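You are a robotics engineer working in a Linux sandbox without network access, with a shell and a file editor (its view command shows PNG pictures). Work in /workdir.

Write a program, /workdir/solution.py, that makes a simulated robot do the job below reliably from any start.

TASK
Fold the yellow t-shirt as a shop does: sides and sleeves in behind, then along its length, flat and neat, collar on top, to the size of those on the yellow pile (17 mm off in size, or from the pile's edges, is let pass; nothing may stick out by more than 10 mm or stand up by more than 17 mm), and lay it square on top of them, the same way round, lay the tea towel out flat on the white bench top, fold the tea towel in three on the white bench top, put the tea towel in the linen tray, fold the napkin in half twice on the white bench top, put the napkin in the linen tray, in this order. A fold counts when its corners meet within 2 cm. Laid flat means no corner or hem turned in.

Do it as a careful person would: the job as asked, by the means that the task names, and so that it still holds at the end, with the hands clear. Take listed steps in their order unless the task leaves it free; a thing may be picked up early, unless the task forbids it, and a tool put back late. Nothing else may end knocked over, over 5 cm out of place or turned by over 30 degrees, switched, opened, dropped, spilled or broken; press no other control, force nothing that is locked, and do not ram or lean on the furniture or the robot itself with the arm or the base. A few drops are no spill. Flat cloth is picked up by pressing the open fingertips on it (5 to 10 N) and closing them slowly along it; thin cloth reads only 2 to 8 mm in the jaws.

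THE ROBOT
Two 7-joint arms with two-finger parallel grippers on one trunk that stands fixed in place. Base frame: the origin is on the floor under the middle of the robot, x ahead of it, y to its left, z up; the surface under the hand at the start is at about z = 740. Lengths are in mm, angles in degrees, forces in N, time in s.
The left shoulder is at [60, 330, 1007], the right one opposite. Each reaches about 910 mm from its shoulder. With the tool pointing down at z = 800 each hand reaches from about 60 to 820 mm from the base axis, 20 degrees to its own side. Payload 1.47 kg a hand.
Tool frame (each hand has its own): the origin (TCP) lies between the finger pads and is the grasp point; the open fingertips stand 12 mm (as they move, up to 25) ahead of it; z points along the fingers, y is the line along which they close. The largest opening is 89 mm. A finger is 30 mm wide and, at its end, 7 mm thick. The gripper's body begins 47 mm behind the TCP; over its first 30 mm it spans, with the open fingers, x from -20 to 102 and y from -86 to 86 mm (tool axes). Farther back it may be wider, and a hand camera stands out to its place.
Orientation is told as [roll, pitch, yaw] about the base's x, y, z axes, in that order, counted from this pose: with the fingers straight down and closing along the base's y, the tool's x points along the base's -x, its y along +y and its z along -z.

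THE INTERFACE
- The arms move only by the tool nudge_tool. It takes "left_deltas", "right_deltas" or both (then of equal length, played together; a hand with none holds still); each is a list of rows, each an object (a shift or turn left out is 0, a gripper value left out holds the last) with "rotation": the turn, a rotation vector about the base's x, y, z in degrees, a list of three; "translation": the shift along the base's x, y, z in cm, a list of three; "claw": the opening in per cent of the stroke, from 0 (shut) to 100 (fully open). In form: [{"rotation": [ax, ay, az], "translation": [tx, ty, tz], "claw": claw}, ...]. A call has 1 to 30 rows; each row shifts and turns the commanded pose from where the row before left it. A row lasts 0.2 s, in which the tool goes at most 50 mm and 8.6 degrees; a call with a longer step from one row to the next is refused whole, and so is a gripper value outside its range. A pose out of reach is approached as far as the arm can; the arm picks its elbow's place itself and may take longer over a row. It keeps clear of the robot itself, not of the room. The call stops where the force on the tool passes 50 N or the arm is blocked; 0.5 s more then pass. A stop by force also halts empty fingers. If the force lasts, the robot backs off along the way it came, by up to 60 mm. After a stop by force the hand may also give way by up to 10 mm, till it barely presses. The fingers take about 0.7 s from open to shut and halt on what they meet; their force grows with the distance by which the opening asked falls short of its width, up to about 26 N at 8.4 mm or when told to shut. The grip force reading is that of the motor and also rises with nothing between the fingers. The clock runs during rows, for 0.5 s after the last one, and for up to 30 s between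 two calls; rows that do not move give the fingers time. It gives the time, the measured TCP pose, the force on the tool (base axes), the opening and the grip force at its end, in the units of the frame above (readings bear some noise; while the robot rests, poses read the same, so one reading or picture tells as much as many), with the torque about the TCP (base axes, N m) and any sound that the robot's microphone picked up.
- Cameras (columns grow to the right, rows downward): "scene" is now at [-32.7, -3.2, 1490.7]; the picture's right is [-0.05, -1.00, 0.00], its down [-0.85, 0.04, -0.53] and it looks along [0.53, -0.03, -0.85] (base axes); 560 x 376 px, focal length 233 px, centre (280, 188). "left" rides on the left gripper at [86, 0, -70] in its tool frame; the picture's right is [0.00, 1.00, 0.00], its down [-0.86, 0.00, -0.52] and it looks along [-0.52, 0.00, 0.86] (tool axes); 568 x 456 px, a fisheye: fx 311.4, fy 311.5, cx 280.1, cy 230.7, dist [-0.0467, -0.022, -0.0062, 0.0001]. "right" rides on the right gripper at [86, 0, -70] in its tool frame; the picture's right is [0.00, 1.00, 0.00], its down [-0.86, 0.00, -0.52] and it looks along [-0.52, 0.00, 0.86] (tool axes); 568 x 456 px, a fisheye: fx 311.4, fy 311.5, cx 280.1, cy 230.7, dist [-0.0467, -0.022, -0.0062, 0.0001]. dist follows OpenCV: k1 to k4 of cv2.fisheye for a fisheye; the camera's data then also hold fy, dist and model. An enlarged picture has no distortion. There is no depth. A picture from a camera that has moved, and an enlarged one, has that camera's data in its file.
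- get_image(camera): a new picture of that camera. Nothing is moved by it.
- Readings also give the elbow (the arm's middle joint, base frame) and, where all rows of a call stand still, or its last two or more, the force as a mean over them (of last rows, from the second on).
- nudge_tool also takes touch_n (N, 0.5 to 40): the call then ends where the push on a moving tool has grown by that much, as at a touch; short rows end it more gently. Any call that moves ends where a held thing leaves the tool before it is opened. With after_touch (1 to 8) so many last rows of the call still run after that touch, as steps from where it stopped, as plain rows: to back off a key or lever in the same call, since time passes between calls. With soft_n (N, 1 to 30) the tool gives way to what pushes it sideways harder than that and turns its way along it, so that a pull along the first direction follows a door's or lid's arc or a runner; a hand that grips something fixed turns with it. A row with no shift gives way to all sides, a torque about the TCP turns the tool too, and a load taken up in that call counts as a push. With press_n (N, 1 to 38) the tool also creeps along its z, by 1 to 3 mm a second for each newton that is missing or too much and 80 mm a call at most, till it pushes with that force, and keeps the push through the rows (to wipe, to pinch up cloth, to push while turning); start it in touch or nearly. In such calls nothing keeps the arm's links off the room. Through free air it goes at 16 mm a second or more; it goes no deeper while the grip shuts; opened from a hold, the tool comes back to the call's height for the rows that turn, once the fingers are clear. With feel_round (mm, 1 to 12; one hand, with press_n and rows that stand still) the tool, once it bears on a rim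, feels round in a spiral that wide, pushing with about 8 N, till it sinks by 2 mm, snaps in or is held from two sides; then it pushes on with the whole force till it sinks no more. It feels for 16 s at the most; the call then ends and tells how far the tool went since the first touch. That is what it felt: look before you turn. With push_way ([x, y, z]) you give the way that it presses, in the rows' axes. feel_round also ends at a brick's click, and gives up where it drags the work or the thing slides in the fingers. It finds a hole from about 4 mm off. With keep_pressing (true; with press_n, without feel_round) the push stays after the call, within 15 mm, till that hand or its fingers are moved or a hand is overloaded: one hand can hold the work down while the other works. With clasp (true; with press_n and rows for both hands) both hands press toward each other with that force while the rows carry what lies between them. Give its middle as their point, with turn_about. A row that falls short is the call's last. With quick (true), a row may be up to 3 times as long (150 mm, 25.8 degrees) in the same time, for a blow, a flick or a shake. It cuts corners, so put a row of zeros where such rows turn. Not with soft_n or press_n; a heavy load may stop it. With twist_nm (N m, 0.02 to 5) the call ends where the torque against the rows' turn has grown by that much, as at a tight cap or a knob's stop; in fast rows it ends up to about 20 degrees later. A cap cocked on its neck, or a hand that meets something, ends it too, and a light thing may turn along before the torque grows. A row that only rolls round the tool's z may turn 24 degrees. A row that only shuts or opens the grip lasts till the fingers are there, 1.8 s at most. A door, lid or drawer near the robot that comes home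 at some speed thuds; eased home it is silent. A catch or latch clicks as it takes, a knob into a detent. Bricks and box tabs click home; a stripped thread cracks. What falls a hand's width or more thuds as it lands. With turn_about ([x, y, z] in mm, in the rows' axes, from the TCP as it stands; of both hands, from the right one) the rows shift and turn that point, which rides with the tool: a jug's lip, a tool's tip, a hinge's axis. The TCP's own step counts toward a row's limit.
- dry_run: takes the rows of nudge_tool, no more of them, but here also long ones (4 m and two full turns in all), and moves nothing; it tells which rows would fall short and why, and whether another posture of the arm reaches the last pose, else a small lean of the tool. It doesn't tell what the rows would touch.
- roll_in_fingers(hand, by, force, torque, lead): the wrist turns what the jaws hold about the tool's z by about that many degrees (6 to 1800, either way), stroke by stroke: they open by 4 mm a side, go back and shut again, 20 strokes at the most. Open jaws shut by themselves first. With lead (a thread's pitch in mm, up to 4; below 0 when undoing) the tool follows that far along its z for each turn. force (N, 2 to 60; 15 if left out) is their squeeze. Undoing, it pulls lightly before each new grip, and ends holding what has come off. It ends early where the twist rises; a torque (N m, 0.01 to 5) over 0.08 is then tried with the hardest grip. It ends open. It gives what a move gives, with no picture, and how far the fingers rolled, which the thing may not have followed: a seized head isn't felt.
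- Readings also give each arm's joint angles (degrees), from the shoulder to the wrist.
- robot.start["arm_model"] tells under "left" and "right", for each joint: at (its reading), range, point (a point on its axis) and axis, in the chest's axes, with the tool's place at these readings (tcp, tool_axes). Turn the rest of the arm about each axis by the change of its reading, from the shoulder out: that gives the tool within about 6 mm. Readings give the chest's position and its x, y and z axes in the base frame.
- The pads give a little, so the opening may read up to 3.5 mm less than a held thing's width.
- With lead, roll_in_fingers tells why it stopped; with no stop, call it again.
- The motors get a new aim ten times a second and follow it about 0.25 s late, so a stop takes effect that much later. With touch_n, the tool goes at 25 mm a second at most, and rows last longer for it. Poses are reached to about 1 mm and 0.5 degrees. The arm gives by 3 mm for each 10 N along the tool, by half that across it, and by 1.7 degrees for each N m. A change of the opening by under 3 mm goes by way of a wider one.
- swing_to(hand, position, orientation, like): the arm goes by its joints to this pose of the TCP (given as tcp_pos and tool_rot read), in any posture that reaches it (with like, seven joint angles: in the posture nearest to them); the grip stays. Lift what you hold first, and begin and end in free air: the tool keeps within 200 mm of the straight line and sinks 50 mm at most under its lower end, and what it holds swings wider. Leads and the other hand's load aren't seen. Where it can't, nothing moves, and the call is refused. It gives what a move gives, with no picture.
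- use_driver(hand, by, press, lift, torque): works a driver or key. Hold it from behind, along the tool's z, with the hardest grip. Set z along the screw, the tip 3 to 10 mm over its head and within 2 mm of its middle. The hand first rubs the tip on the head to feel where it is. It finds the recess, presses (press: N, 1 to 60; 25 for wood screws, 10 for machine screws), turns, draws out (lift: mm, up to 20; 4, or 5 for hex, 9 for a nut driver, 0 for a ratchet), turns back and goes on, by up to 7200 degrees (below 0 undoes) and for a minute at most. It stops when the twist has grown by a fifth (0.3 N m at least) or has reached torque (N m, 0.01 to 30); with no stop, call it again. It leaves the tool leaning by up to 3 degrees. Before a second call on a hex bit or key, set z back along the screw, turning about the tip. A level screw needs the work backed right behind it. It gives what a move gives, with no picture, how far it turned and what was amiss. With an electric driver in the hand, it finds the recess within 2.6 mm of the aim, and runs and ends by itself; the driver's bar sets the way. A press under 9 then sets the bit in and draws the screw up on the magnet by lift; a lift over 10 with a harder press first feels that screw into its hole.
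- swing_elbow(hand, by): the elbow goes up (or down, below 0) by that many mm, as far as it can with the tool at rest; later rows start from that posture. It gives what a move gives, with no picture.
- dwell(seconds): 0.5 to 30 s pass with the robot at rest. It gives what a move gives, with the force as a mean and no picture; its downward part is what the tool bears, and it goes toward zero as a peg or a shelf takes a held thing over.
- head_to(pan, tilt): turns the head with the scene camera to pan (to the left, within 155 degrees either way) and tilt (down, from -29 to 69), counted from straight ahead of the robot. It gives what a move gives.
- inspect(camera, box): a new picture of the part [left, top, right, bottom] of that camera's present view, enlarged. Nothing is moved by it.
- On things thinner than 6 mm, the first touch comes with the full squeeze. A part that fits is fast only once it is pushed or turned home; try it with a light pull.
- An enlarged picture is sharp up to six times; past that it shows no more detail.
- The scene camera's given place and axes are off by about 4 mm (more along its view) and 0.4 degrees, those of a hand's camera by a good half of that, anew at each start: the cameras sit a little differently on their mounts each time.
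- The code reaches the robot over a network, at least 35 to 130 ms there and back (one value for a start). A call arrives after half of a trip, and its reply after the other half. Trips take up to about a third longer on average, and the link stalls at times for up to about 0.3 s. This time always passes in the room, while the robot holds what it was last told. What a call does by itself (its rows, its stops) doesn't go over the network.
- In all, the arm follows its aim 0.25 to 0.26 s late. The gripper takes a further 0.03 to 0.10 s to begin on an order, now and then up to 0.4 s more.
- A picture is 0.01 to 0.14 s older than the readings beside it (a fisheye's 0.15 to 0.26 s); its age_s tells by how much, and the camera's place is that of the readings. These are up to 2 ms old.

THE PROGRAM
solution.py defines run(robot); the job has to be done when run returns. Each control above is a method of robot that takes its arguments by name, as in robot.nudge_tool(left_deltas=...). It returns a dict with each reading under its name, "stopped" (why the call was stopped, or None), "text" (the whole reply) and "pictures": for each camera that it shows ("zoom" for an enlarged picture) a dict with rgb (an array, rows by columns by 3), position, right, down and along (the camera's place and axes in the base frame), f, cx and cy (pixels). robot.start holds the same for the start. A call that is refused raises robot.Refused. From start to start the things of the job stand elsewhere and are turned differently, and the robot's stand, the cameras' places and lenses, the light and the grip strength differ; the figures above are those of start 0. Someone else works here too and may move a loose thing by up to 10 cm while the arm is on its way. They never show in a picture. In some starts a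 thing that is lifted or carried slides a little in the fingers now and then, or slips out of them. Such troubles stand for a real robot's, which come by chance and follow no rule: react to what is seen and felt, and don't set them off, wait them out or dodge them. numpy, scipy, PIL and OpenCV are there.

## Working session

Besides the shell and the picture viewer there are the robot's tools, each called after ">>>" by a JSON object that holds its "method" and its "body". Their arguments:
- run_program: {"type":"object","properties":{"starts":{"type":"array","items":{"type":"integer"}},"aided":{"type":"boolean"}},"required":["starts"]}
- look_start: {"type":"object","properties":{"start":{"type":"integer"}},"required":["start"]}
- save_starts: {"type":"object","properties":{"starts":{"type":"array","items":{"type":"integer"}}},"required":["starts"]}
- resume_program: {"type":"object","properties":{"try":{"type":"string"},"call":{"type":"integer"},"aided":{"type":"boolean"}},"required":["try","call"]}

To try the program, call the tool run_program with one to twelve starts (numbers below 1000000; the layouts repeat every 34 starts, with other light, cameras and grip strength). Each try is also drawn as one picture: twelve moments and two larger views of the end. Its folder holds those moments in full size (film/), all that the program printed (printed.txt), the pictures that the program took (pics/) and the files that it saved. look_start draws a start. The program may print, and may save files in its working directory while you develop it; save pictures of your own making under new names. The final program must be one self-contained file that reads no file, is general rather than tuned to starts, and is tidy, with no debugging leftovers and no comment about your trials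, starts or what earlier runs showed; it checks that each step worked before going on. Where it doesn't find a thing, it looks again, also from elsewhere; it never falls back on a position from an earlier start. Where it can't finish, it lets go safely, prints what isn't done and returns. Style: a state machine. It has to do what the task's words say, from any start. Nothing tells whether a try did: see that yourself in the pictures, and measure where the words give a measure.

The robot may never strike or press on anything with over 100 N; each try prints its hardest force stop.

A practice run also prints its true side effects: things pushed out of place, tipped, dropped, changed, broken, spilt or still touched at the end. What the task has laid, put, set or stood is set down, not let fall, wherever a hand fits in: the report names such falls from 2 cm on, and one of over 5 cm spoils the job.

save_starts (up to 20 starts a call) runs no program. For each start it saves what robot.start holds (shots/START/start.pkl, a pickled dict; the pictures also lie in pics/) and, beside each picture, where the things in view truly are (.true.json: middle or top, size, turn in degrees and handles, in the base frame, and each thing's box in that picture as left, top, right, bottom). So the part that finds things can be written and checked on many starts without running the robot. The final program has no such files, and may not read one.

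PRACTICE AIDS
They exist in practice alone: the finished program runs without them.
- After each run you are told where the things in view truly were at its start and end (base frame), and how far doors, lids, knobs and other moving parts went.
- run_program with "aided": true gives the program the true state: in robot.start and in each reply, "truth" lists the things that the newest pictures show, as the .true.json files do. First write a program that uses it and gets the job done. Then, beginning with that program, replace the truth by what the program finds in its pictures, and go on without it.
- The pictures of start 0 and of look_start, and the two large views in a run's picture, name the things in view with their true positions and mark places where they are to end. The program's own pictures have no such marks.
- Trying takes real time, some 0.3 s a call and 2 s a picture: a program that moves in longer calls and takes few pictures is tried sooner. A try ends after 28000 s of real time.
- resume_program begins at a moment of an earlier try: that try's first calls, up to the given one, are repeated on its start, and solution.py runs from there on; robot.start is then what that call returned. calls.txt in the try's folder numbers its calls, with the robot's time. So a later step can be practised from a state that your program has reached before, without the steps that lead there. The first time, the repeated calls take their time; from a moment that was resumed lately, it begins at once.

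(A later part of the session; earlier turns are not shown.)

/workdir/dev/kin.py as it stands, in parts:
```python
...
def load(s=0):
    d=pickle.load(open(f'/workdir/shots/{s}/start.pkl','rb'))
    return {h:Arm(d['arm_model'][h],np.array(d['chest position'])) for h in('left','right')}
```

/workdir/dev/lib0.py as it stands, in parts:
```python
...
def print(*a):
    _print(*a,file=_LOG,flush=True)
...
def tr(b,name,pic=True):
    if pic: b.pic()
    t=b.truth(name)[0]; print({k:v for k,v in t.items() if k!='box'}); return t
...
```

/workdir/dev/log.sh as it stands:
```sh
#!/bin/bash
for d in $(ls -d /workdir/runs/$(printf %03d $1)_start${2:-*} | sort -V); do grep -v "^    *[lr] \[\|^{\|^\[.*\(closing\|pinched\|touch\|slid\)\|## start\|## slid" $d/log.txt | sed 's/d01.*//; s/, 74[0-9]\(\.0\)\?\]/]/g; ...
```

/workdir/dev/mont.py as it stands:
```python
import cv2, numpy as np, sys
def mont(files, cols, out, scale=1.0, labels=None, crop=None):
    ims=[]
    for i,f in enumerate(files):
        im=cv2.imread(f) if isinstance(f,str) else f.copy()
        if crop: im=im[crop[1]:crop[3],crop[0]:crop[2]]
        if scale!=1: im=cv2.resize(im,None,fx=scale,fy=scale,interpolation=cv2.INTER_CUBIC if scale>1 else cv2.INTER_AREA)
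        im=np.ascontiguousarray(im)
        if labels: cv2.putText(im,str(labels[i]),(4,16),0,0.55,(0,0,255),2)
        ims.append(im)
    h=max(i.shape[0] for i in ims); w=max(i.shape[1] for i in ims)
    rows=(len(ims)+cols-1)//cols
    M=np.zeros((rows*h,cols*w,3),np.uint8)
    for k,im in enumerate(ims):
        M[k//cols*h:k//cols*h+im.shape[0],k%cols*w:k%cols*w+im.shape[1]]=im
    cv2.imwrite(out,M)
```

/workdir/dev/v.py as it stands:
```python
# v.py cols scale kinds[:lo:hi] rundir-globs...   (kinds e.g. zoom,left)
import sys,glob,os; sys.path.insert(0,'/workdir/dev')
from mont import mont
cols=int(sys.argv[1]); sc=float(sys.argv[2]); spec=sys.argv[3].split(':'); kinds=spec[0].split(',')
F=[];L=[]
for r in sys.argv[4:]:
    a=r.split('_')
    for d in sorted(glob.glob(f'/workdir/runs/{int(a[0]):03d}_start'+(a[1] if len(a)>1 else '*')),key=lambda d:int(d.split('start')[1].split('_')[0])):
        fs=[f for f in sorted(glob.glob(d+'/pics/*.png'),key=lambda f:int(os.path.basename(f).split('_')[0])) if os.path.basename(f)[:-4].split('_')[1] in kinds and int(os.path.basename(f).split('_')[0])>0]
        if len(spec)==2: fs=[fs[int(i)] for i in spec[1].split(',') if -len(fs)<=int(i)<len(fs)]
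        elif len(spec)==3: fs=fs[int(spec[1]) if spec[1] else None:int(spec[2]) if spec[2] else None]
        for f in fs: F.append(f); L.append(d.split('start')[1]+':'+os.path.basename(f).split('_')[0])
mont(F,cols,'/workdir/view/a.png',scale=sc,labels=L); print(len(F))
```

View /workdir/view/a.png

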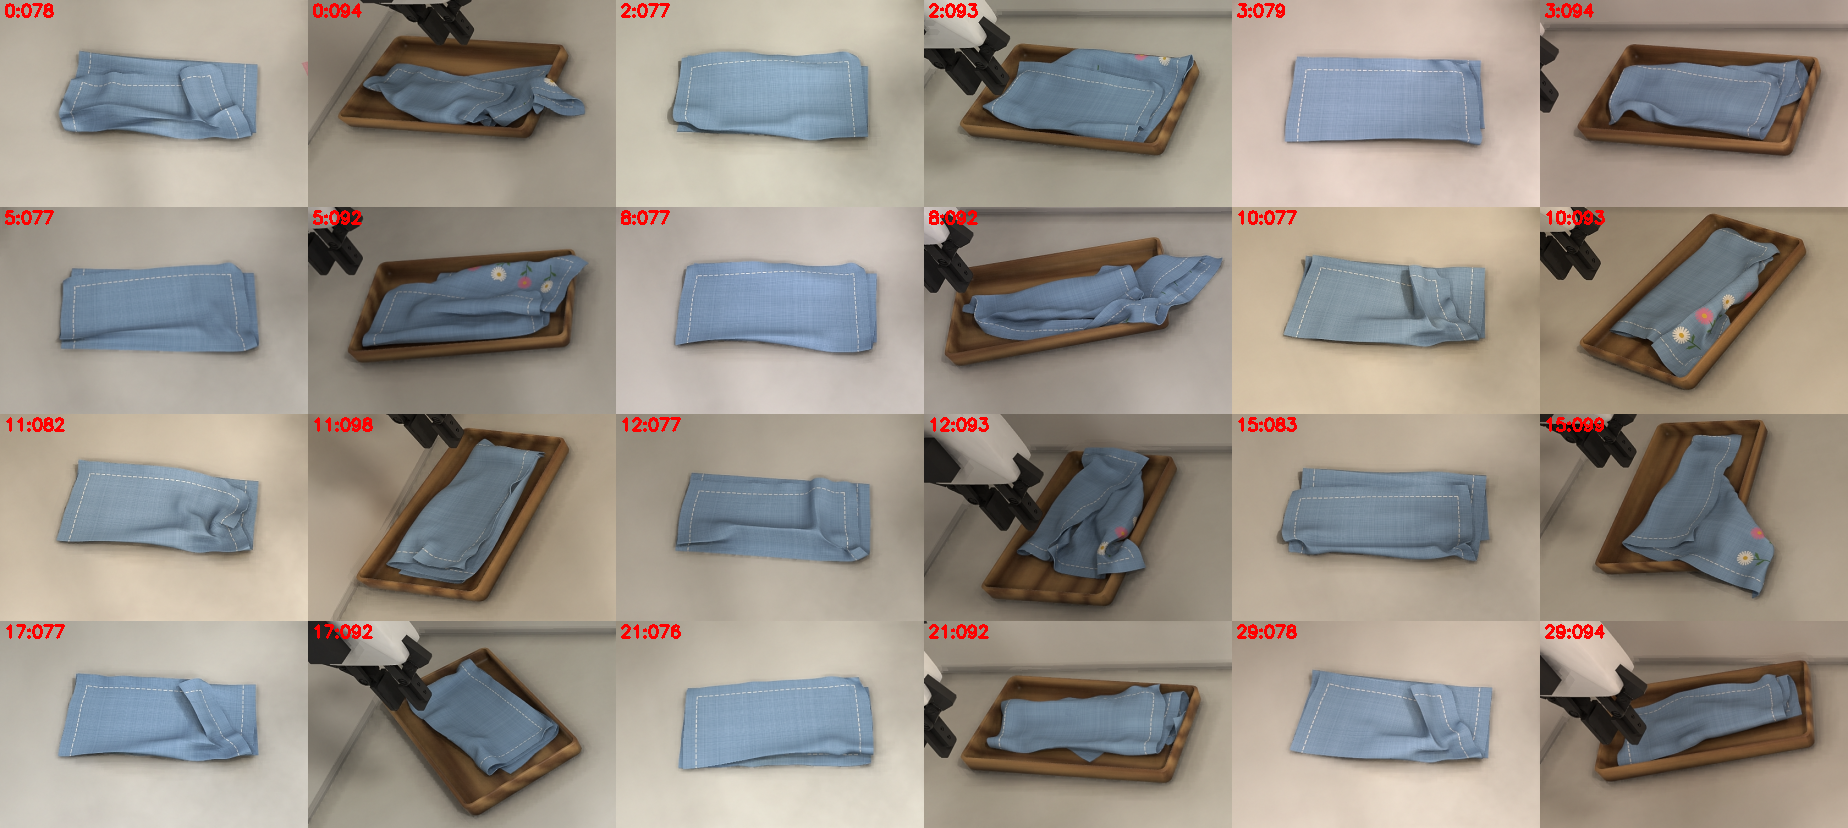

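```bash
cd /workdir; python3 dev/v.py 6 0.55 zoom:4,5,6 19_0 19_2 19_3 19_8 19_10 19_15 19_17 19_21
```

```text
21
```

View /workdir/view/a.png

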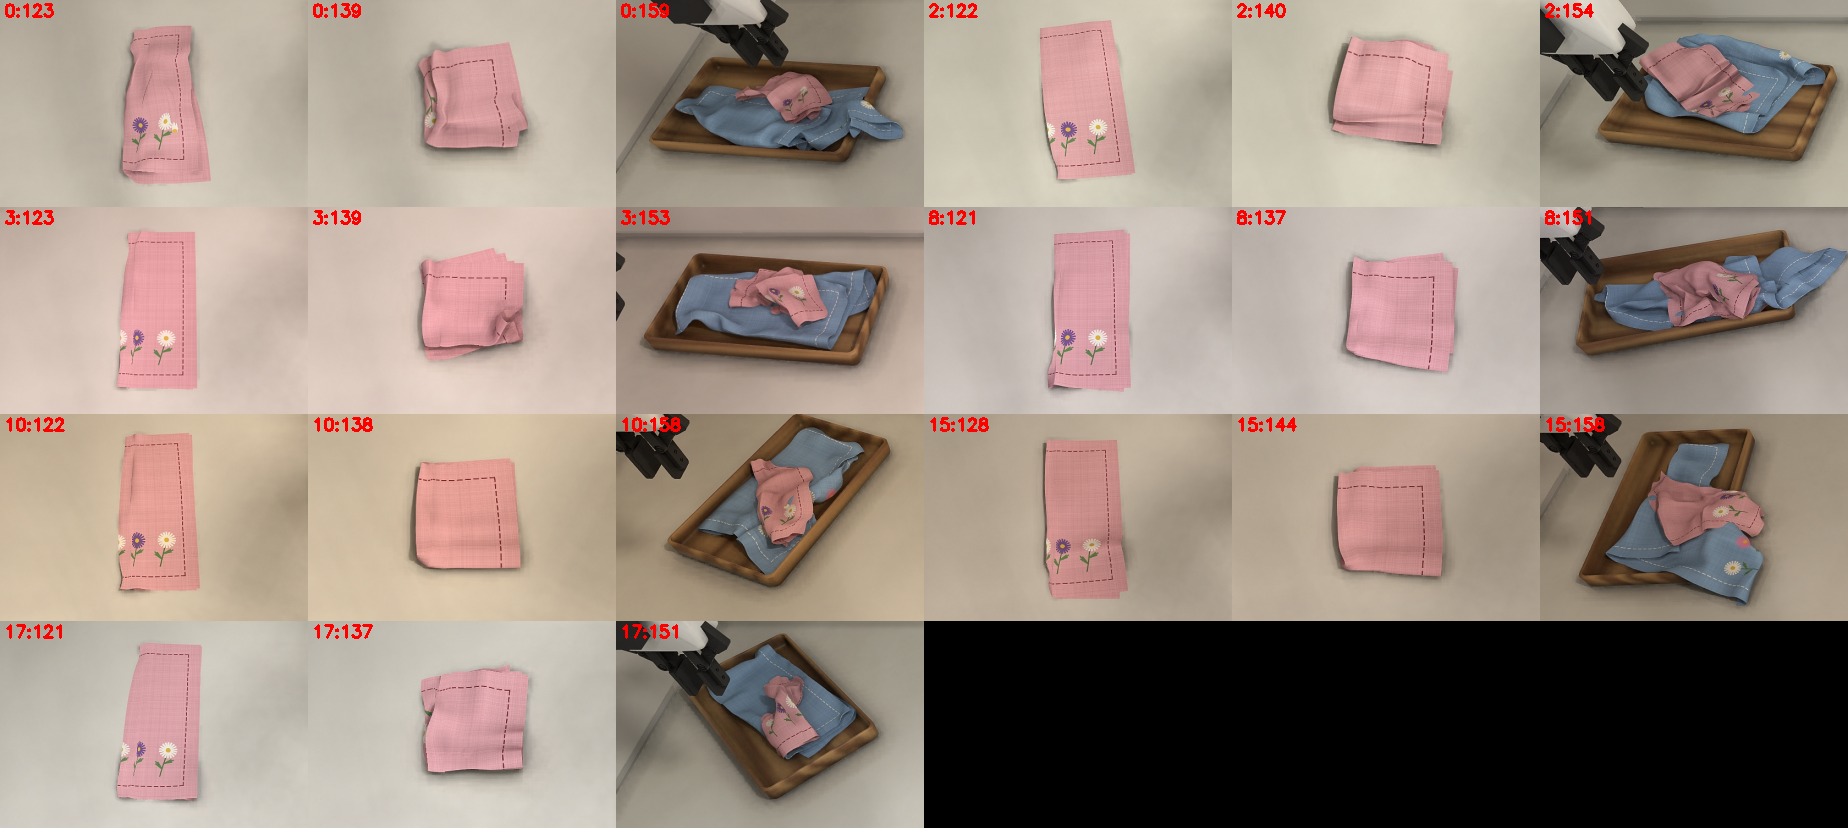

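```bash
cd /workdir; cat dev/e6.py; python3 - <<'E'
import json,glob,numpy as np
for s in range(34):
    T=json.load(open(f'shots/{s}/pics/000_scene.true.json'))
    T=T if isinstance(T,list) else T.get('things',T)
    g=lambda n:[t for t in T if t['name']==n]
    if s==0:
        for t in T: print(t)
    p=g('folded yellow t-shirt'); p=max(p,key=lambda t:t['centre'][2]); b=g('white bench top')[0]; tr=g('tray'); n=g('napkin')
    print(s,'bench',np.round(b['top'][:2]),'pile',np.round(p['centre'][:2]),round(p['yaw']+90),'tray',(np.round(tr[0]['top'][:2]),round(tr[0]['yaw'])) if tr else None,'nap',np.round(n[0]['centre'][:2]))
E
```

```text
def ang(v): return math.degrees(math.atan2(v[1],v[0]))
def shirt_pose(b):
    t=tr(b,'yellow t-shirt'); c=np.array(t['corners'])[:,:2]; m=c.mean(0)
    e=[c[1]-c[0]+c[2]-c[3],c[3]-c[0]+c[2]-c[1]]; n=np.array(t['neck'][:2])-m
    A=[ang(s*v) for v in e for s in(1,-1)]; a=max(A,key=lambda a:dirv(a)@n)
    print('pose',m,a); return m,a
def shirt(b,V):
    pc,pa=pile(b); print('pile',pc,pa)
    xh,yc=sides(b,V); g=V.get('g',68); gr=V.get('gr',68)
    pts={'left':(xh+214,yc+g),'right':(xh+214,yc-gr)}; Y={'left':-90,'right':90}; off={'left':g,'right':-gr}
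    tuck(b,pts,180,Y,60,[(-25,60,0),(-90,150,0),(-150,240,0)],None,thick=8,clear=14)
    def F(m,phi,z,l=0,hands=HANDS): return {h:reach(h,[*(m+dirv(phi+90)*off[h]),TZ+z],tool(Y[h]+phi,l,phi)) for h in hands}
    def path(L,**kw):
        W=[F(*a) for a in L]; b.move(**{h:[w[h] for w in W] for h in W[0]},**kw)
    if V['mode']=='land':
        phi=V['phi']; d=dirv(phi); c=pc+V['shift']
        path([(c+d*125,phi,290)],speed=120,turn=25); b.show('over'); b.pic()
        path([(c+d*115,phi,250),(c-d*10,phi,140,10),(c-d*75,phi,75,25),(c-d*90,phi,64,25)],speed=100); b.show('laid'); b.pic()
        if V.get('turn'):
            L=[(c+(pc-c)*f-dirv(phi+(pa-phi)*f)*90,phi+(pa-phi)*f,64,25) for f in(.25,.5,.75,1)]; path(L,speed=50,turn=15); b.show('turned'); c=pc; phi=pa; d=dirv(pa)
        b.move(left=(None,None,45),right=(None,None,45),hold=2)
        path([(c-d*120,phi,90,25),(c-d*130,phi,200,0)],speed=150)
    else:
        # trailer path of the rear point, backwards from the goal
        gv=np.array([-92.,-gr]); r=np.linalg.norm(gv); Lr=(r*r+86**2)/r; dg=ang(-gv)
        h1=pa+dg; h0=V['h0']; rt=V['rt']
        rear=pc+dirv(h1)*(Lr-r); P=[(rear,h1)]
        rear=rear+dirv(h1)*15; P.append((rear,h1))
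        for hh in np.linspace(h1,h0,6)[1:]:
            rear=rear+dirv((hh+P[-1][1])/2)*rt*math.radians(abs(hh-P[-1][1])); P.append((rear,hh))
        while True:
            rear=rear+dirv(h0)*30; P.append((rear,h0)); q=rear-dirv(h0)*Lr-pc
            if q@dirv(pa+90)>95+V['gap']: break
        P=P[::-1]; G=[(re-dirv(hh)*Lr,hh-dg) for re,hh in P]; print(G)
        q,phi=G[0]; d=dirv(phi); m=q+dirv(phi+90)*gr
        path([(m+d*150,phi,240)],speed=120,turn=25); b.show('over')
        path([(m+d*150,phi,205),(m+d*60,phi,120,10),(m,phi,V['z0'],15)],speed=100); b.show('laid'); b.pic()
        b.move(left=(None,None,45),hold=2); b.move(left=(b.pos('left')+[-15,15,120],),speed=150); park(b,['left']); lookat(b,*(pc+[0,120]),200,300)
        n=len(G); W=[reach('right',[*q,TZ+(V['z0'] if i<n-6 else 64)],tool(90+phi,15 if i<n-2 else 25,phi)) for i,(q,phi) in enumerate(G)]
        b.move(right=W[1:n-5],speed=70,turn=20); b.show('half'); lookat(b,*(pc+[0,120]),200,300); tr(b,'yellow t-shirt')
        b.move(right=W[n-5:],speed=70,turn=20); b.show('there'); lookat(b,*pc,160,200)
        b.move(right=(None,None,45),hold=2); q=G[-1][0]; d=dirv(pa)
        b.move(right=[reach('right',[*(q-d*30),TZ+90],tool(90+pa,25,pa)),reach('right',[*(q-d*40),TZ+200],tool(90+pa))],speed=150)
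    park(b,['left']); go(b,'right',[400,-620,1050],tool(180)); lookat(b,*pc,170,170)
    m,a=shirt_pose(b); print('pile',pile(b) if b.truth('folded yellow t-shirt') else None)
    slide(b,'right',m,90+a,pc,90+pa,800,force=V.get('f',2))
    go(b,'right',[400,-620,1050],tool(180)); lookat(b,*pc,170,170); shirt_pose(b); print('pile',pile(b) if b.truth('folded yellow t-shirt') else None)
def own(b,name):
    t=tr(b,name); return np.array(t['own_corners'])
def corner_grip(b,G,op=80,force=3,inset=22,**kw):
    """G hand->(corner xy, azimuth pointing inward)"""
    def yaw(a): return 180+(a-180+90)%180-90
    pinch(b,{h:(np.array(p)+dirv(a)*inset,tool(yaw(a))) for h,(p,a) in G.items()},op,thick=0,force=force,**kw)
def towel(b,V):
    t=tr(b,'tea towel',0); D,C,B,A=np.array(t['own_corners'])[:,:2]
    away(b)
    if V['mode']=='corner':
        pinch(b,{'right':(A+[16,14],tool(135))},60,thick=1)
        b.move(right=[([A[0]+30,A[1]+40,900],),([400,200,1100],),([380,60,1300],tool(200))],speed=200); b.show('hang'); b.pic('right'); tr(b,'tea towel')
        b.move(right=[([400,200,1200],),([400,-180,810],),([400,-260,775],)],speed=200); b.move(right=(None,None,50),hold=2); b.move(right=([400,-280,900],))
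    else:
        pinch(b,{'right':(A+[16,14],tool(135)),'left':(C+[-10,-12],tool(135))},60,thick=1,clear=14)
        b.move(right=[([A[0]+30,A[1]-50,900],),([450,-190,1080],tool(180))],left=[([C[0],C[1]-60,900],),([450,200,1080],tool(180))],speed=200); b.show('hang'); tr(b,'tea towel')
        b.move(right=([450,-270,1080],),left=([450,280,1080],),touch_n=2); b.show('stretch'); tr(b,'tea towel')
        yl,yr=b.pos('left')[1]-5,b.pos('right')[1]+5
        b.move(right=[([600,yr,1030],),([370,yr,800],),([330,yr,775],)],left=[([600,yl,1030],),([370,yl,800],),([330,yl,775],)],speed=150)
        b.move(right=(None,None,50),left=(None,None,50),hold=2); b.move(right=([330,yr,900],),left=([330,yl,900],))
    park(b); lookat(b,420,20,230,380); tr(b,'tea towel')
def napkin(b,V):
    c=np.array(tr(b,'napkin',0)['own_corners'])[:,:2]; m=c.mean(0); a=ang(c[3]-c[0])
    edge=b.truth('white bench top')[0]['top'][0]-370
    away(b)
    g=np.array([edge+135-V['over'],0])
    slide(b,'right',m,90+a,[400,-60],90,741,force=V['f'],speed=V['v'])
    park(b,['right']); lookat(b,400,0,220,260); c=own(b,'napkin')[:,:2]; m=c.mean(0); a=ang(c[3]-c[0]+c[2]-c[1])
    if V['mode']=='corners':
        for k,h in((3,'left'),(2,'right'),(0,'right'),(1,'left'),(3,'left'),(2,'right')):
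            c=own(b,'napkin')[:,:2]; m=c.mean(0)
            corner_grip(b,{h:(c[k],ang(m-c[k]))},force=V['cf'],last=V['cf']); p=b.pos(h); o=np.r_[(c[k]-m)/190,0]
            b.move(**{h:(p+[0,0,50]-o*15,)},speed=80); b.show('RESULT'); b.pic(h)
            b.move(**{h:(p+[0,0,6]+o*8,)},speed=80); b.move(**{h:(None,None,50)},hold=2); b.move(**{h:(p+[0,0,100]+o*20,)}); park(b,[h])
        lookat(b,400,0,220,260); c=own(b,'napkin')[:,:2]; m=c.mean(0); a=ang(c[3]-c[0]+c[2]-c[1])
    else:
        slide(b,'right',m,90+a,g,90,741,force=V['f'],speed=V['v']); park(b,['right']); lookat(b,*g,220,260)
        c=own(b,'napkin')[:,:2]; m=c.mean(0); a=ang(c[3]-c[0]+c[2]-c[1])
    d=dirv(a)
    tuck(b,{'left':m-d*(135-V['over']-12 if V['mode']!='corners' else 115),'right':m+d*112},a+90,{'left':a,'right':a+180} if 0 else {'left':a+180,'right':a+180},V['op'],[(-20,50,0),(-110,135,0)],[(0,22,20),(20,9,20)],thick=1,cam='scene',seq=True)
    park(b); lookat(b,*m,220,260); tr(b,'napkin')
def run(robot):
    b=Bot(robot); L=layout(robot); print('layout',L)
    S=dict(op=32,lean=30,w=90)
    f,V={0:(shirt,dict(S,mode='land',phi=35,shift=[0,0],turn=1)),
       3:(shirt,dict(S,mode='land',phi=45,shift=[0,0])),
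       8:(shirt,dict(S,mode='drag',h0=95,rt=100,gap=10,z0=80)),
       29:(shirt,dict(S,mode='drag',h0=90,rt=100,gap=10,z0=90,gr=35,g=75)),
       2:(shirt,dict(S,mode='drag',h0=100,rt=70,gap=10,z0=80)),
       1:(towel,dict(mode='corner')),
       11:(towel,dict(mode='diag')),
       17:(napkin,dict(mode='over',op=40,over=20,f=2,v=50)),
       24:(napkin,dict(mode='corners',op=40,over=20,f=3,v=80,cf=3)),
       }[L]
    begin(b); f(b,V); b.show('end')
{'name': 'yellow t-shirt', 'centre': [456.0, 120.0, 742.0], 'corners': [[225.0, 287.0, 742.0], [225.0, -46.0, 742.0], [571.0, -132.0, 743.0], [571.0, 372.0, 743.0]], 'top_z': 748.0, 'own_corners': [[225.0, 287.0, 742.0], [225.0, -46.0, 742.0], [571.0, -132.0, 743.0], [571.0, 372.0, 743.0]], 'lies_open': 1.0, 'neck': [659.0, 120.0, 742.0], 'box': [178, 141, 306, 246]}
{'name': 'tea towel', 'centre': [357.0, 483.0, 758.0], 'corners': [[313.0, 605.0, 741.0], [280.0, 355.0, 741.0], [442.0, 343.0, 756.0], [388.0, 618.0, 752.0]], 'top_z': 802.0, 'own_corners': [[300.0, 550.0, 741.0], [388.0, 618.0, 752.0], [407.0, 367.0, 741.0], [280.0, 355.0, 741.0]], 'lies_open': 0.28, 'box': [98, 185, 181, 231]}
{'name': 'white bench top', 'top': [565.0, 120.0, 740.0], 'size': [1620.0, 740.0], 'yaw': 90.0}
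{'name': 'tray', 'top': [602.0, 702.0, 745.0], 'size': [338.0, 198.0], 'yaw': -95.0}
{'name': 'napkin', 'centre': [387.0, -344.0, 740.0], 'corners': [[219.0, -254.0, 740.0], [298.0, -513.0, 740.0], [555.0, -432.0, 740.0], [478.0, -177.0, 740.0]], 'top_z': 747.0, 'own_corners': [[219.0, -254.0, 740.0], [298.0, -513.0, 740.0], [555.0, -432.0, 740.0], [478.0, -177.0, 740.0]], 'lies_open': 1.0, 'box': [318, 158, 420, 239]}
{'name': 'linen tray', 'centre': [602.0, 702.0, 755.0], 'size': [350.0, 210.0, 30.0], 'yaw': -95.0, 'tilt': 0, 'foot_top_z': [740.0, 770.0], 'box': [40, 138, 150, 183]}
{'name': 'folded yellow t-shirt', 'centre': [632.0, -317.0, 771.0], 'size': [189.0, 229.0, 21.0], 'yaw': -88.0, 'tilt': 0, 'foot_top_z': [761.0, 782.0], 'box': [323, 121, 375, 162]}
{'name': 'folded yellow t-shirt', 'centre': [637.0, -310.0, 750.0], 'size': [189.0, 229.0, 21.0], 'yaw': -91.0, 'tilt': 0, 'foot_top_z': [740.0, 761.0], 'box': [321, 128, 370, 164]}
0 bench [565. 120.] pile [ 632. -317.] 2 tray (array([602., 702.]), -95) nap [ 387. -344.]Traceback (most recent call last):
  File "<stdin>", line 8, in <module>
ValueError: max() iterable argument is empty
```

```bash
cd /workdir; ls runs/008_start0 runs/008_start0/film; W=200 dev/log.sh 8 0; grep -l drag runs/*/log.txt
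```

```text
runs/008_start0:
calls.txt
film.png
log.txt
printed.txt
solution.py
layout 0
pile [ 632. -317.] 2
[23.7 real 307] top stop=None
[27.1 real 492] down stop=None
[50.4 real 819] top stop=None
[53.5 real 961] down stop=None
[82.2 real 1295] top stop=None
[86.9 real 1402] over stop=None
[91.2 real 1526] laid stop=None
[95.6 real 1650] turned stop=None
pose [ 610.5 -314.8] 7.52083581711124
pile None
pose [ 618.2 -315.8] 7.992151305685369
pile None
[120.2 real 1857] end stop=None
runs/010_start13/log.txt
runs/010_start20/log.txt
runs/010_start31/log.txt
runs/010_start8/log.txt
runs/019_start15/log.txt
runs/019_start8/log.txtls: cannot access 'runs/008_start0/film': No such file or directory
```

```bash
cd /workdir; python3 - <<'E'
import json,glob,numpy as np
for s in range(34):
    T=[]
    for c in ('scene','left','right'):
        T+=json.load(open(f'shots/{s}/pics/000_{c}.true.json'))
    g=lambda n:[t for t in T if t['name']==n]
    p=g('folded yellow t-shirt'); p=max(p,key=lambda t:t['centre'][2]) if p else None; b=g('white bench top')[0]; tr=g('linen tray'); n=g('napkin')
    print(s,'bench',np.round(b['top'][:2]),'pile',(p['centre'],round(p['yaw']+90)) if p else None,'tray',(tr[0]['centre'][:2],round(tr[0]['yaw'])) if tr else None,'nap',np.round(n[0]['centre'][:2]) if n else None, sorted({t['name'] for t in T}-{'yellow t-shirt','tea towel','white bench top','tray','napkin','linen tray','folded yellow t-shirt'}))
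E
for r in 008_start8 008_start29 008_start2 008_start3; do echo $r; grep -v "^    " runs/$r/log.txt | cut -c1-330 | tail -12; done; ls runs/010_start8 runs/010_start3; cat runs/008_start8/printed.txt | head -20
```

```text
008_start8
[100.2 real 1890] half stop=None
{'name': 'yellow t-shirt', 'centre': [747.0, -317.0, 782.0], 'corners': [[627.0, -299.0, 792.0], [747.0, -438.0, 812.0], [883.0, -331.0, 752.0], [744.0, -179.0, 753.0]], 'top_z': 826.0, 'own_corners': [[774.0, -214.0, 744.0], [847.0, -321.0, 745.0], [780.0, -288.0, 778.0], [771.0, -307.0, 771.0]], 'lies_open': 0.27, 'neck': [828
[104.1 real 1967] there stop=None
{'name': 'yellow t-shirt', 'centre': [647.0, -372.0, 795.0], 'corners': [[542.0, -460.0, 799.0], [737.0, -479.0, 792.0], [743.0, -264.0, 783.0], [572.0, -271.0, 787.0]], 'top_z': 819.0, 'own_corners': [[755.0, -319.0, 786.0], [733.0, -439.0, 792.0], [685.0, -371.0, 803.0], [674.0, -382.0, 787.0]], 'lies_open': 0.29, 'neck': [752
pose [ 648.5 -368.5] -1.8778774472853594
pile None
[118.6 real 2081] touch stop=stopped in row 1 (right hand): the force on the tool changed by as much as was asked; the commanded pose now lies on the row's line, as far along as the tool got
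[119.6 real 2105] slid stop=None
{'name': 'yellow t-shirt', 'centre': [647.0, -369.0, 794.0], 'corners': [[537.0, -450.0, 801.0], [739.0, -471.0, 792.0], [749.0, -270.0, 804.0], [571.0, -268.0, 787.0]], 'top_z': 819.0, 'own_corners': [[755.0, -315.0, 786.0], [734.0, -439.0, 792.0], [687.0, -367.0, 796.0], [677.0, -380.0, 787.0]], 'lies_open': 0.29, 'neck': [754
pose [ 649.  -364.8] -3.4636769166803356
pile None
[124.2 real 2130] end stop=None
008_start29
pile [ 653. -318.] 6.0
{'name': 'yellow t-shirt', 'centre': [456.0, 70.0, 742.0], 'corners': [[225.0, 237.0, 742.0], [225.0, -96.0, 742.0], [571.0, -182.0, 743.0], [571.0, 322.0, 743.0]], 'top_z': 748.0, 'own_corners': [[225.0, 237.0, 742.0], [225.0, -96.0, 742.0], [571.0, -182.0, 743.0], [571.0, 322.0, 743.0]], 'lies_open': 1.0, 'neck': [659.0, 70.0,
[22.2 real 181] closing stop=None
[24.2 real 286] pinched stop=None
[26.6 real 440] top stop=None
[29.6 real 588] down stop=None
{'name': 'yellow t-shirt', 'centre': [460.0, 76.0, 745.0], 'corners': [[228.0, 195.0, 757.0], [232.0, -65.0, 743.0], [580.0, -144.0, 742.0], [646.0, 197.0, 752.0]], 'top_z': 760.0, 'own_corners': [[227.0, 136.0, 742.0], [232.0, -65.0, 743.0], [580.0, -144.0, 742.0], [556.0, 92.0, 741.0]], 'lies_open': 0.8, 'neck': [659.0, 110.0,
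[52.5 real 821] closing stop=None
[54.3 real 889] pinched stop=None
[56.8 real 1020] top stop=None
[60.3 real 1189] down stop=None
{'name': 'yellow t-shirt', 'centre': [460.0, 87.0, 747.0], 'corners': [[228.0, 181.0, 743.0], [236.0, -3.0, 752.0], [649.0, -8.0, 755.0], [648.0, 177.0, 756.0]], 'top_z': 762.0, 'own_corners': [[229.0, 123.0, 741.0], [235.0, 33.0, 742.0], [580.0, 126.0, 745.0], [555.0, 86.0, 741.0]], 'lies_open': 0.55, 'neck': [658.0, 91.0, 742.
008_start2
[105.3 real 1902] half stop=None
{'name': 'yellow t-shirt', 'centre': [865.0, -256.0, 780.0], 'corners': [[747.0, -233.0, 797.0], [865.0, -381.0, 817.0], [949.0, -284.0, 764.0], [891.0, -126.0, 744.0]], 'top_z': 828.0, 'own_corners': [[918.0, -147.0, 745.0], [940.0, -247.0, 762.0], [899.0, -216.0, 760.0], [886.0, -225.0, 781.0]], 'lies_open': 0.23, 'neck': [907
[110.3 real 2007] there stop=None
{'name': 'yellow t-shirt', 'centre': [750.0, -295.0, 790.0], 'corners': [[621.0, -337.0, 809.0], [786.0, -422.0, 748.0], [892.0, -262.0, 770.0], [712.0, -167.0, 795.0]], 'top_z': 817.0, 'own_corners': [[881.0, -293.0, 775.0], [801.0, -407.0, 759.0], [803.0, -318.0, 794.0], [785.0, -288.0, 793.0]], 'lies_open': 0.29, 'neck': [843
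pose [ 752.8 -297. ] -27.5528115767178
pile None
[125.7 real 2114] touch stop=stopped in row 1 (right hand): the force on the tool changed by as much as was asked; the commanded pose now lies on the row's line, as far along as the tool got
[127.3 real 2140] slid stop=None
{'name': 'yellow t-shirt', 'centre': [752.0, -289.0, 790.0], 'corners': [[628.0, -339.0, 802.0], [786.0, -422.0, 747.0], [891.0, -258.0, 771.0], [708.0, -164.0, 792.0]], 'top_z': 818.0, 'own_corners': [[879.0, -290.0, 777.0], [801.0, -408.0, 758.0], [804.0, -311.0, 787.0], [784.0, -275.0, 792.0]], 'lies_open': 0.29, 'neck': [839
pose [ 753.2 -295.8] -27.432092243987075
pile None
[132.3 real 2170] end stop=None
008_start3
[76.8 real 1298] top stop=None
[80.4 real 1388] over stop=None
[83.7 real 1469] laid stop=None
{'name': 'yellow t-shirt', 'centre': [656.0, -350.0, 796.0], 'corners': [[524.0, -358.0, 803.0], [665.0, -480.0, 801.0], [797.0, -343.0, 817.0], [638.0, -221.0, 768.0]], 'top_z': 833.0, 'own_corners': [[676.0, -238.0, 756.0], [764.0, -357.0, 768.0], [714.0, -315.0, 783.0], [664.0, -328.0, 798.0]], 'lies_open': 0.28, 'neck': [720
pose [ 656.  -350.5] 48.082180824528145
pile None
[102.0 real 1624] touch stop=stopped in row 1 (right hand): the force on the tool changed by as much as was asked; the commanded pose now lies on the row's line, as far along as the tool got
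[105.2 real 1720] slid stop=None
{'name': 'yellow t-shirt', 'centre': [646.0, -358.0, 796.0], 'corners': [[529.0, -295.0, 800.0], [584.0, -468.0, 799.0], [768.0, -436.0, 816.0], [703.0, -237.0, 781.0]], 'top_z': 827.0, 'own_corners': [[716.0, -253.0, 775.0], [767.0, -405.0, 784.0], [710.0, -367.0, 783.0], [664.0, -346.0, 797.0]], 'lies_open': 0.28, 'neck': [741
pose [ 646. -359.] 14.111533542216266
pile None
[110.0 real 1772] end stop=None
runs/010_start3:
calls.txt
film.png
log.txt
printed.txt
solution.py

runs/010_start8:
calls.txt
film.png
log.txt
printed.txt
solution.pyTraceback (most recent call last):
  File "<stdin>", line 7, in <module>
  File "<stdin>", line 6, in <lambda>
TypeError: string indices must be integers, not 'str'
```

View /workdir/runs/008_start8/film.png

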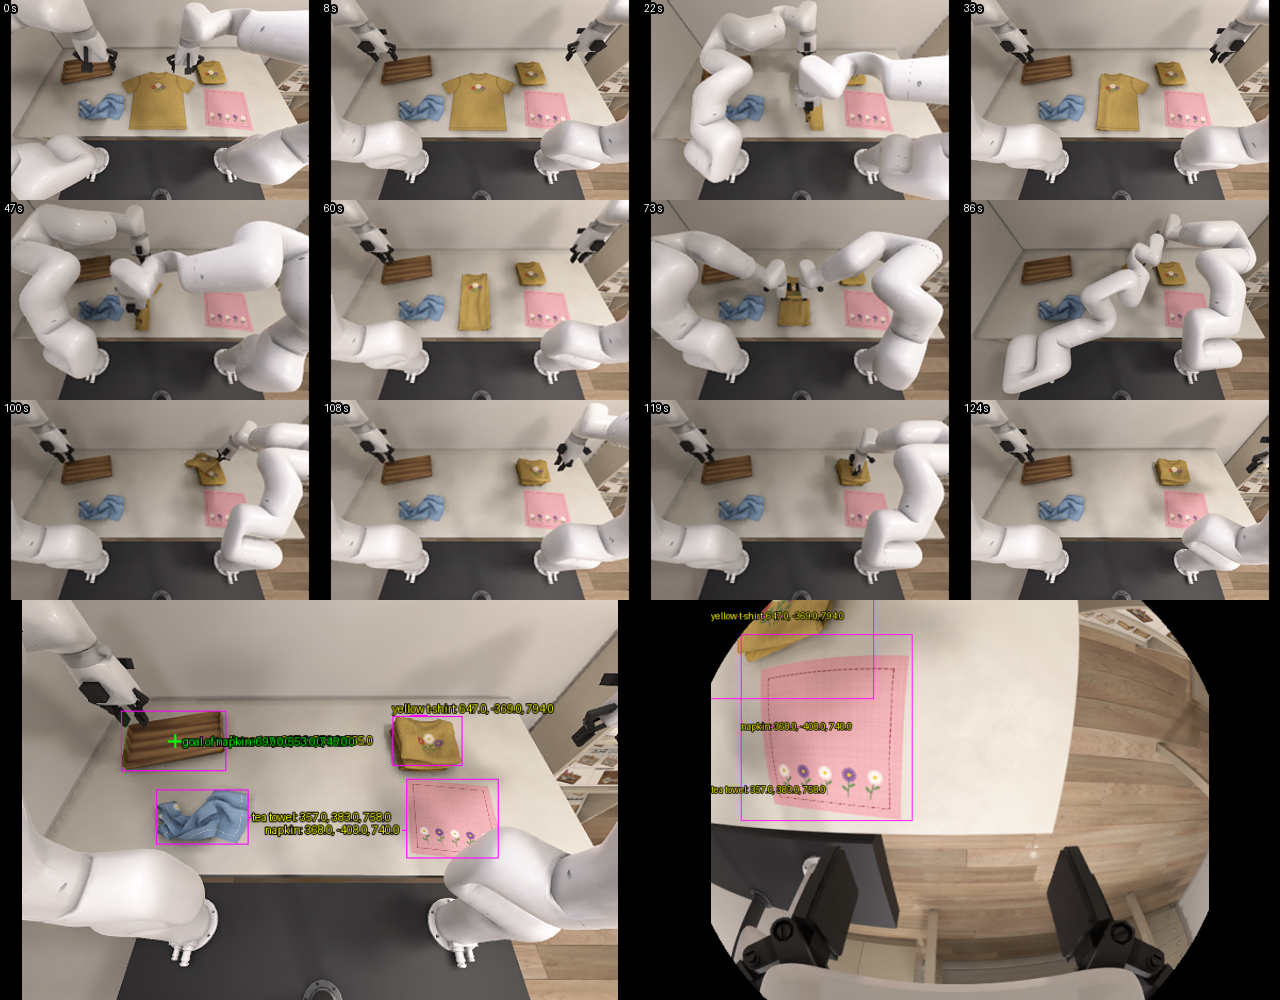

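```bash
cd /workdir; python3 - <<'E'
import json,glob,numpy as np
for s in range(34):
    T=[]
    for c in ('scene','left','right'):
        j=json.load(open(f'shots/{s}/pics/000_{c}.true.json'))
        if isinstance(j,list): T+=j
    g=lambda n:[t for t in T if t['name']==n]
    p=g('folded yellow t-shirt'); p=max(p,key=lambda t:t['centre'][2]) if p else None; b=g('white bench top')[0]; tr=g('linen tray'); n=g('napkin')
    print(s,'bench',np.round(b['top'][:2]),'pile',(p['centre'],round(p['yaw']+90)) if p else None,'tray',(tr[0]['centre'][:2],round(tr[0]['yaw'])) if tr else None,'nap',np.round(n[0]['centre'][:2]) if n else None, sorted({t['name'] for t in T}-{'yellow t-shirt','tea towel','white bench top','tray','napkin','linen tray','folded yellow t-shirt'}))
E
cat runs/008_start8/printed.txt | head -20; cat runs/010_start8/solution.py | sed -n '/^def shirt/,$p' | head -70
```

```text
Traceback (most recent call last):
  File "<stdin>", line 8, in <module>
IndexError: list index out of range
```

```bash
cd /workdir; head -c 600 shots/1/pics/000_scene.true.json; echo; ls shots/1 shots/1/pics; cat runs/008_start8/printed.txt | head -20; tail -40 runs/010_start8/solution.py
```

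```text
{"time_s": 0.0, "things": [{"name": "yellow t-shirt", "centre": [456.0, -30.0, 742.0], "corners": [[225.0, 137.0, 742.0], [225.0, -196.0, 742.0], [571.0, -282.0, 743.0], [571.0, 223.0, 743.0]], "top_z": 748.0, "own_corners": [[225.0, 137.0, 742.0], [225.0, -196.0, 742.0], [571.0, -282.0, 743.0], [571.0, 223.0, 743.0]], "lies_open": 1.0, "neck": [659.0, -30.0, 742.0], "box": [194, 134, 337, 254]}, {"name": "tea towel", "centre": [357.0, 333.0, 758.0], "corners": [[313.0, 455.0, 741.0], [280.0, 205.0, 741.0], [442.0, 193.0, 756.0], [387.0, 468.0, 752.0]], "top_z": 802.0, "own_corners": [[300.0, 
shots/1:
pics
start.pkl

shots/1/pics:
000_left.json
000_left.png
000_left.true.json
000_right.json
000_right.png
000_right.true.json
000_scene.json
000_scene.png
000_scene.true.json
    P=[(A+(e-n)*33,ang(e-n)),(B+(-e-n)*33,ang(-e-n))]
    lf=dirv(na+90-goal); P.sort(key=lambda p:-p[0]@lf); mid=(P[0][0]+P[1][0])/2
    Y={h:best_yaw(h,p,psi,180-turn/2) for h,(p,psi) in zip(HANDS,P)}
    grip(b,{h:(p,Y[h]) for h,(p,psi) in zip(HANDS,P)},46,clear=8)
    half=np.linalg.norm(P[0][0]-P[1][0])/2; d=dirv(goal); ctr=np.array([home[0]+40,home[1]])
    def F(c,z,f=1,l=0,g=half): return {h:(c+dirv(90-turn*(1-f))*SIDE[h]*g,z,Y[h]+turn*f,l,goal+180) for h in HANDS}
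    path(b,[F(mid,80,0),F(mid*.6+ctr*.4,280,.5),F(ctr-d*150,460)],speed=180,turn=35); b.pic(); corners(b,'tea towel','hang',0); b.show('hang')
    path(b,[F(ctr-d*200,420),F(ctr-d*150,350),F(ctr+d*130,50),F(ctr+d*180,10,g=half+4)],speed=150)
    let_go(b,HANDS,d*10); park(b); lookat(b,*ctr,260,240); c=corners(b,'tea towel','flat')
    far=sorted(c,key=lambda p:p[0]); N=np.array(sorted(far[:2],key=lambda p:-p[1])); Fa=np.array(sorted(far[2:],key=lambda p:-p[1]))
    a=ang(Fa.sum(0)-N.sum(0)); Ln=np.linalg.norm(Fa.mean(0)-N.mean(0)); s=dirv(a+90); d=dirv(a)
    R={h:N[i]+(Fa[i]-N[i])*2/3-s*SIDE[h]*V['inset'] for i,h in enumerate(HANDS)}; Y={h:180+a+SIDE[h]*V['v']*45 for h in HANDS}
    grip(b,{h:(R[h],Y[h]) for h in HANDS},V['op'])
    Y2={h:(Y[h]+SIDE[h]*V['v']*45 if V['rot'] else Y[h]) for h in HANDS}; k=Ln/420
    def F(u,z,l=0,Y=Y2): return {h:(R[h]-d*u*k,z,Y[h],l,a) for h in HANDS}
    path(b,[F(5,30,Y=Y),F(50,80),F(140,95),F(220,55,10),F(265,12,20)],speed=110)
    let_go(b,HANDS,-d*20); park(b); lookat(b,*(N.mean(0)+d*70),150,200); c=corners(b,'tea towel','Z')
    o=N.mean(0)+d*Ln/6; tc,ta=tray; h='left'
    ax=dirv(ta); ax=ax if ax@(tc-[60,330])<0 else -ax
    sg=1 if ax@s>0 else -1; p=o+s*sg*V['e']; turn=wrap(ang(ax)-ang(s*sg)); y=best_yaw(h,p,a+90+V['ce'],180-turn/2+10)
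    grip(b,{h:(p,y)},V['op3'],thick=2,clear=15); Lh=140+V['e']
    path(b,[{h:(p,40,y)},{h:(p-s*sg*60,Lh+50,y)}],speed=150); b.pic(); corners(b,'tea towel','hangT',0)
    path(b,[{h:(tc-ax*130,Lh+50,y+turn)},{h:(tc-ax*130,Lh,y+turn)}],speed=150); b.pic()
    path(b,[{h:(tc+ax*(V['e']-25),45,y+turn)},{h:(tc+ax*V['e'],20,y+turn)}],speed=120)
    let_go(b,[h],ax*5); park(b,[h]); lookat(b,*tc,200,220); corners(b,'tea towel','tray')
def run(robot):
    b=Bot(robot); L=layout(robot); print('layout',L)
    K=['op','inset','v','rot','u2','op2','carry','op3','t','e','ce']
    V=dict(zip(K,{3:(44,32,1,0,67,44,'mid',50,'diag',100,0),
       5:(44,32,1,1,85,44,'fold',40,'diag',95,45),
       8:(44,32,-1,0,67,60,'corner',50,'drag',70,0),
       20:(44,32,-1,1,100,50,'fold',50,'drag',100,45),
       4:(32,28,1,1,67,32,'mid',70,'diag',60,90),
       13:(32,28,1,0,80,70,'corner',40,'drag',95,90),
       26:(56,38,1,1,75,50,'mid',40,'diag',90,0),
       31:(38,45,1,0,90,36,'fold',30,'drag',80,45)}[L]))
    V.update(dc=np.array({3:[-10,-12],5:[-25,-25],4:[-20,-12],26:[-15,-35]}.get(L,[0,0])),yc={3:135,5:225,4:135,26:180}.get(L,0),z={8:480,20:300,13:420,31:150}.get(L,0)); print(V)
    begin(b); bt=b.truth('white bench top')[0]['top']; home=np.array([max(bt[0]-140,430),bt[1]*.5]); tray=tray_pose(b)
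    away(b); park(b,['right']); b.pic()
    napkin(b,V,home,tray); towel(b,V,home,tray); b.show('end')
```

```bash
cd /workdir; python3 - <<'E'
import json,glob,numpy as np,pickle
out={}
for s in range(34):
    T=[]
    for c in ('scene','left','right'):
        j=json.load(open(f'shots/{s}/pics/000_{c}.true.json'))
        T+=j if isinstance(j,list) else j['things']
    g=lambda n:[t for t in T if t['name']==n]
    p=g('folded yellow t-shirt'); p=max(p,key=lambda t:t['centre'][2]) if p else None; b=g('white bench top')[0]; tr=g('linen tray'); n=g('napkin')
    out[s]={t['name']:t for t in sorted(T,key=lambda t:t.get('centre',[0,0,0])[2])}
    print(s,'bench',np.round(b['top'][:2]),'pile',(p['centre'],round(p['yaw']+90)) if p else None,'tray',(tr[0]['centre'][:2],round(tr[0]['yaw'])) if tr else None,'nap',np.round(n[0]['centre'][:2]) if n else None, sorted({t['name'] for t in T}-{'yellow t-shirt','tea towel','white bench top','tray','napkin','linen tray','folded yellow t-shirt'}))
pickle.dump(out,open('dev/truth34.pkl','wb'))
E
```

```text
0 bench [565. 120.] pile ([632.0, -317.0, 771.0], 2) tray ([602.0, 702.0], -95) nap [ 387. -344.] []
1 bench [565. -30.] pile None tray ([652.0, 369.0], -4) nap [ 384. -475.] []
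2 bench [565.  70.] pile ([754.0, -271.0, 771.0], -11) tray ([704.0, 574.0], -97) nap [ 363. -372.] []
3 bench [565.  20.] pile ([645.0, -354.0, 771.0], 0) tray None nap [ 367. -411.] []
4 bench [615. -30.] pile ([828.0, -337.0, 771.0], -9) tray None nap [ 413. -451.] []
5 bench [565.  20.] pile ([794.0, -233.0, 771.0], -5) tray ([640.0, 499.0], 96) nap [ 375. -413.] []
6 bench [615. -30.] pile None tray None nap [ 425. -462.] []
7 bench [565.  70.] pile None tray None nap [ 359. -361.] []
8 bench [565.  20.] pile ([650.0, -355.0, 771.0], 3) tray None nap [ 368. -408.] []
9 bench [565.  70.] pile None tray None nap [ 345. -375.] []
10 bench [565.  70.] pile None tray ([679.0, 525.0], -21) nap [ 334. -362.] []
11 bench [565. -30.] pile None tray None nap [ 386. -473.] []
12 bench [565.  70.] pile ([730.0, -322.0, 771.0], 34) tray ([727.0, 635.0], -5) nap [ 365. -383.] []
13 bench [615. -30.] pile None tray None nap [ 435. -479.] []
14 bench [615. -30.] pile None tray None nap [ 396. -478.] []
15 bench [565.  20.] pile None tray ([649.0, 594.0], -178) nap [ 399. -421.] []
16 bench [565. -80.] pile None tray None nap [ 385. -493.] []
17 bench [565.  20.] pile None tray ([673.0, 612.0], -136) nap [ 384. -412.] []
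18 bench [565.  70.] pile None tray None nap [ 399. -359.] []
19 bench [565. -80.] pile ([711.0, -428.0, 771.0], 4) tray None nap [ 342. -500.] []
20 bench [615.  20.] pile None tray None nap [ 456. -398.] []
21 bench [565.  20.] pile None tray ([775.0, 510.0], -96) nap [ 353. -412.] []
22 bench [565. -80.] pile None tray None nap [ 379. -545.] []
23 bench [565.  70.] pile None tray None nap [ 367. -362.] []
24 bench [565.  20.] pile None tray ([723.0, 585.0], -21) nap [ 376. -420.] []
25 bench [565. -80.] pile None tray None nap [ 332. -492.] []
26 bench [615.  20.] pile None tray None nap [ 414. -415.] []
27 bench [615. -80.] pile None tray None nap [ 391. -523.] []
28 bench [565.  70.] pile None tray ([731.0, 579.0], -32) nap [ 370. -380.] []
29 bench [565.  70.] pile ([653.0, -318.0, 771.0], 6) tray ([774.0, 616.0], -75) nap [ 385. -369.] []
30 bench [565. -30.] pile None tray ([731.0, 457.0], -76) nap [ 369. -484.] []
31 bench [665.  70.] pile None tray ([713.0, 528.0], -99) nap [ 474. -366.] []
32 bench [615.  70.] pile None tray None nap [ 422. -372.] []
33 bench [565. -30.] pile None tray ([698.0, 517.0], -14) nap [ 376. -459.] []
```

```bash
cd /workdir; python3 - <<'E'
from PIL import Image
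ims=[Image.open(f'runs/008_start{s}/film.png') for s in (3,0,2)]
o=Image.new('RGB',(1500,1000),'white')
for i,im in enumerate(ims):
    o.paste(im.crop((330,670,530,803)).resize((500,333),Image.LANCZOS),(i*500,0))
    o.paste(im.crop((160,440,260,507)).resize((500,333),Image.LANCZOS),(i*500,333))
    o.paste(im.crop((480,440,580,507)).resize((500,333),Image.LANCZOS),(i*500,666))
o.save('view/a.png')
E
ls keep/*|head -30; ls pics | head
```

```text
keep/014_start62:
calls.txt
film
film.png
log.txt
pics
printed.txt
solution.py

keep/014_start63:
calls.txt
film
film.png
log.txt
pics
printed.txt
solution.py

keep/017_start12:
calls.txt
film
film.png
log.txt
pics
printed.txt
solution.py

keep/017_start28:
calls.txt
film
```

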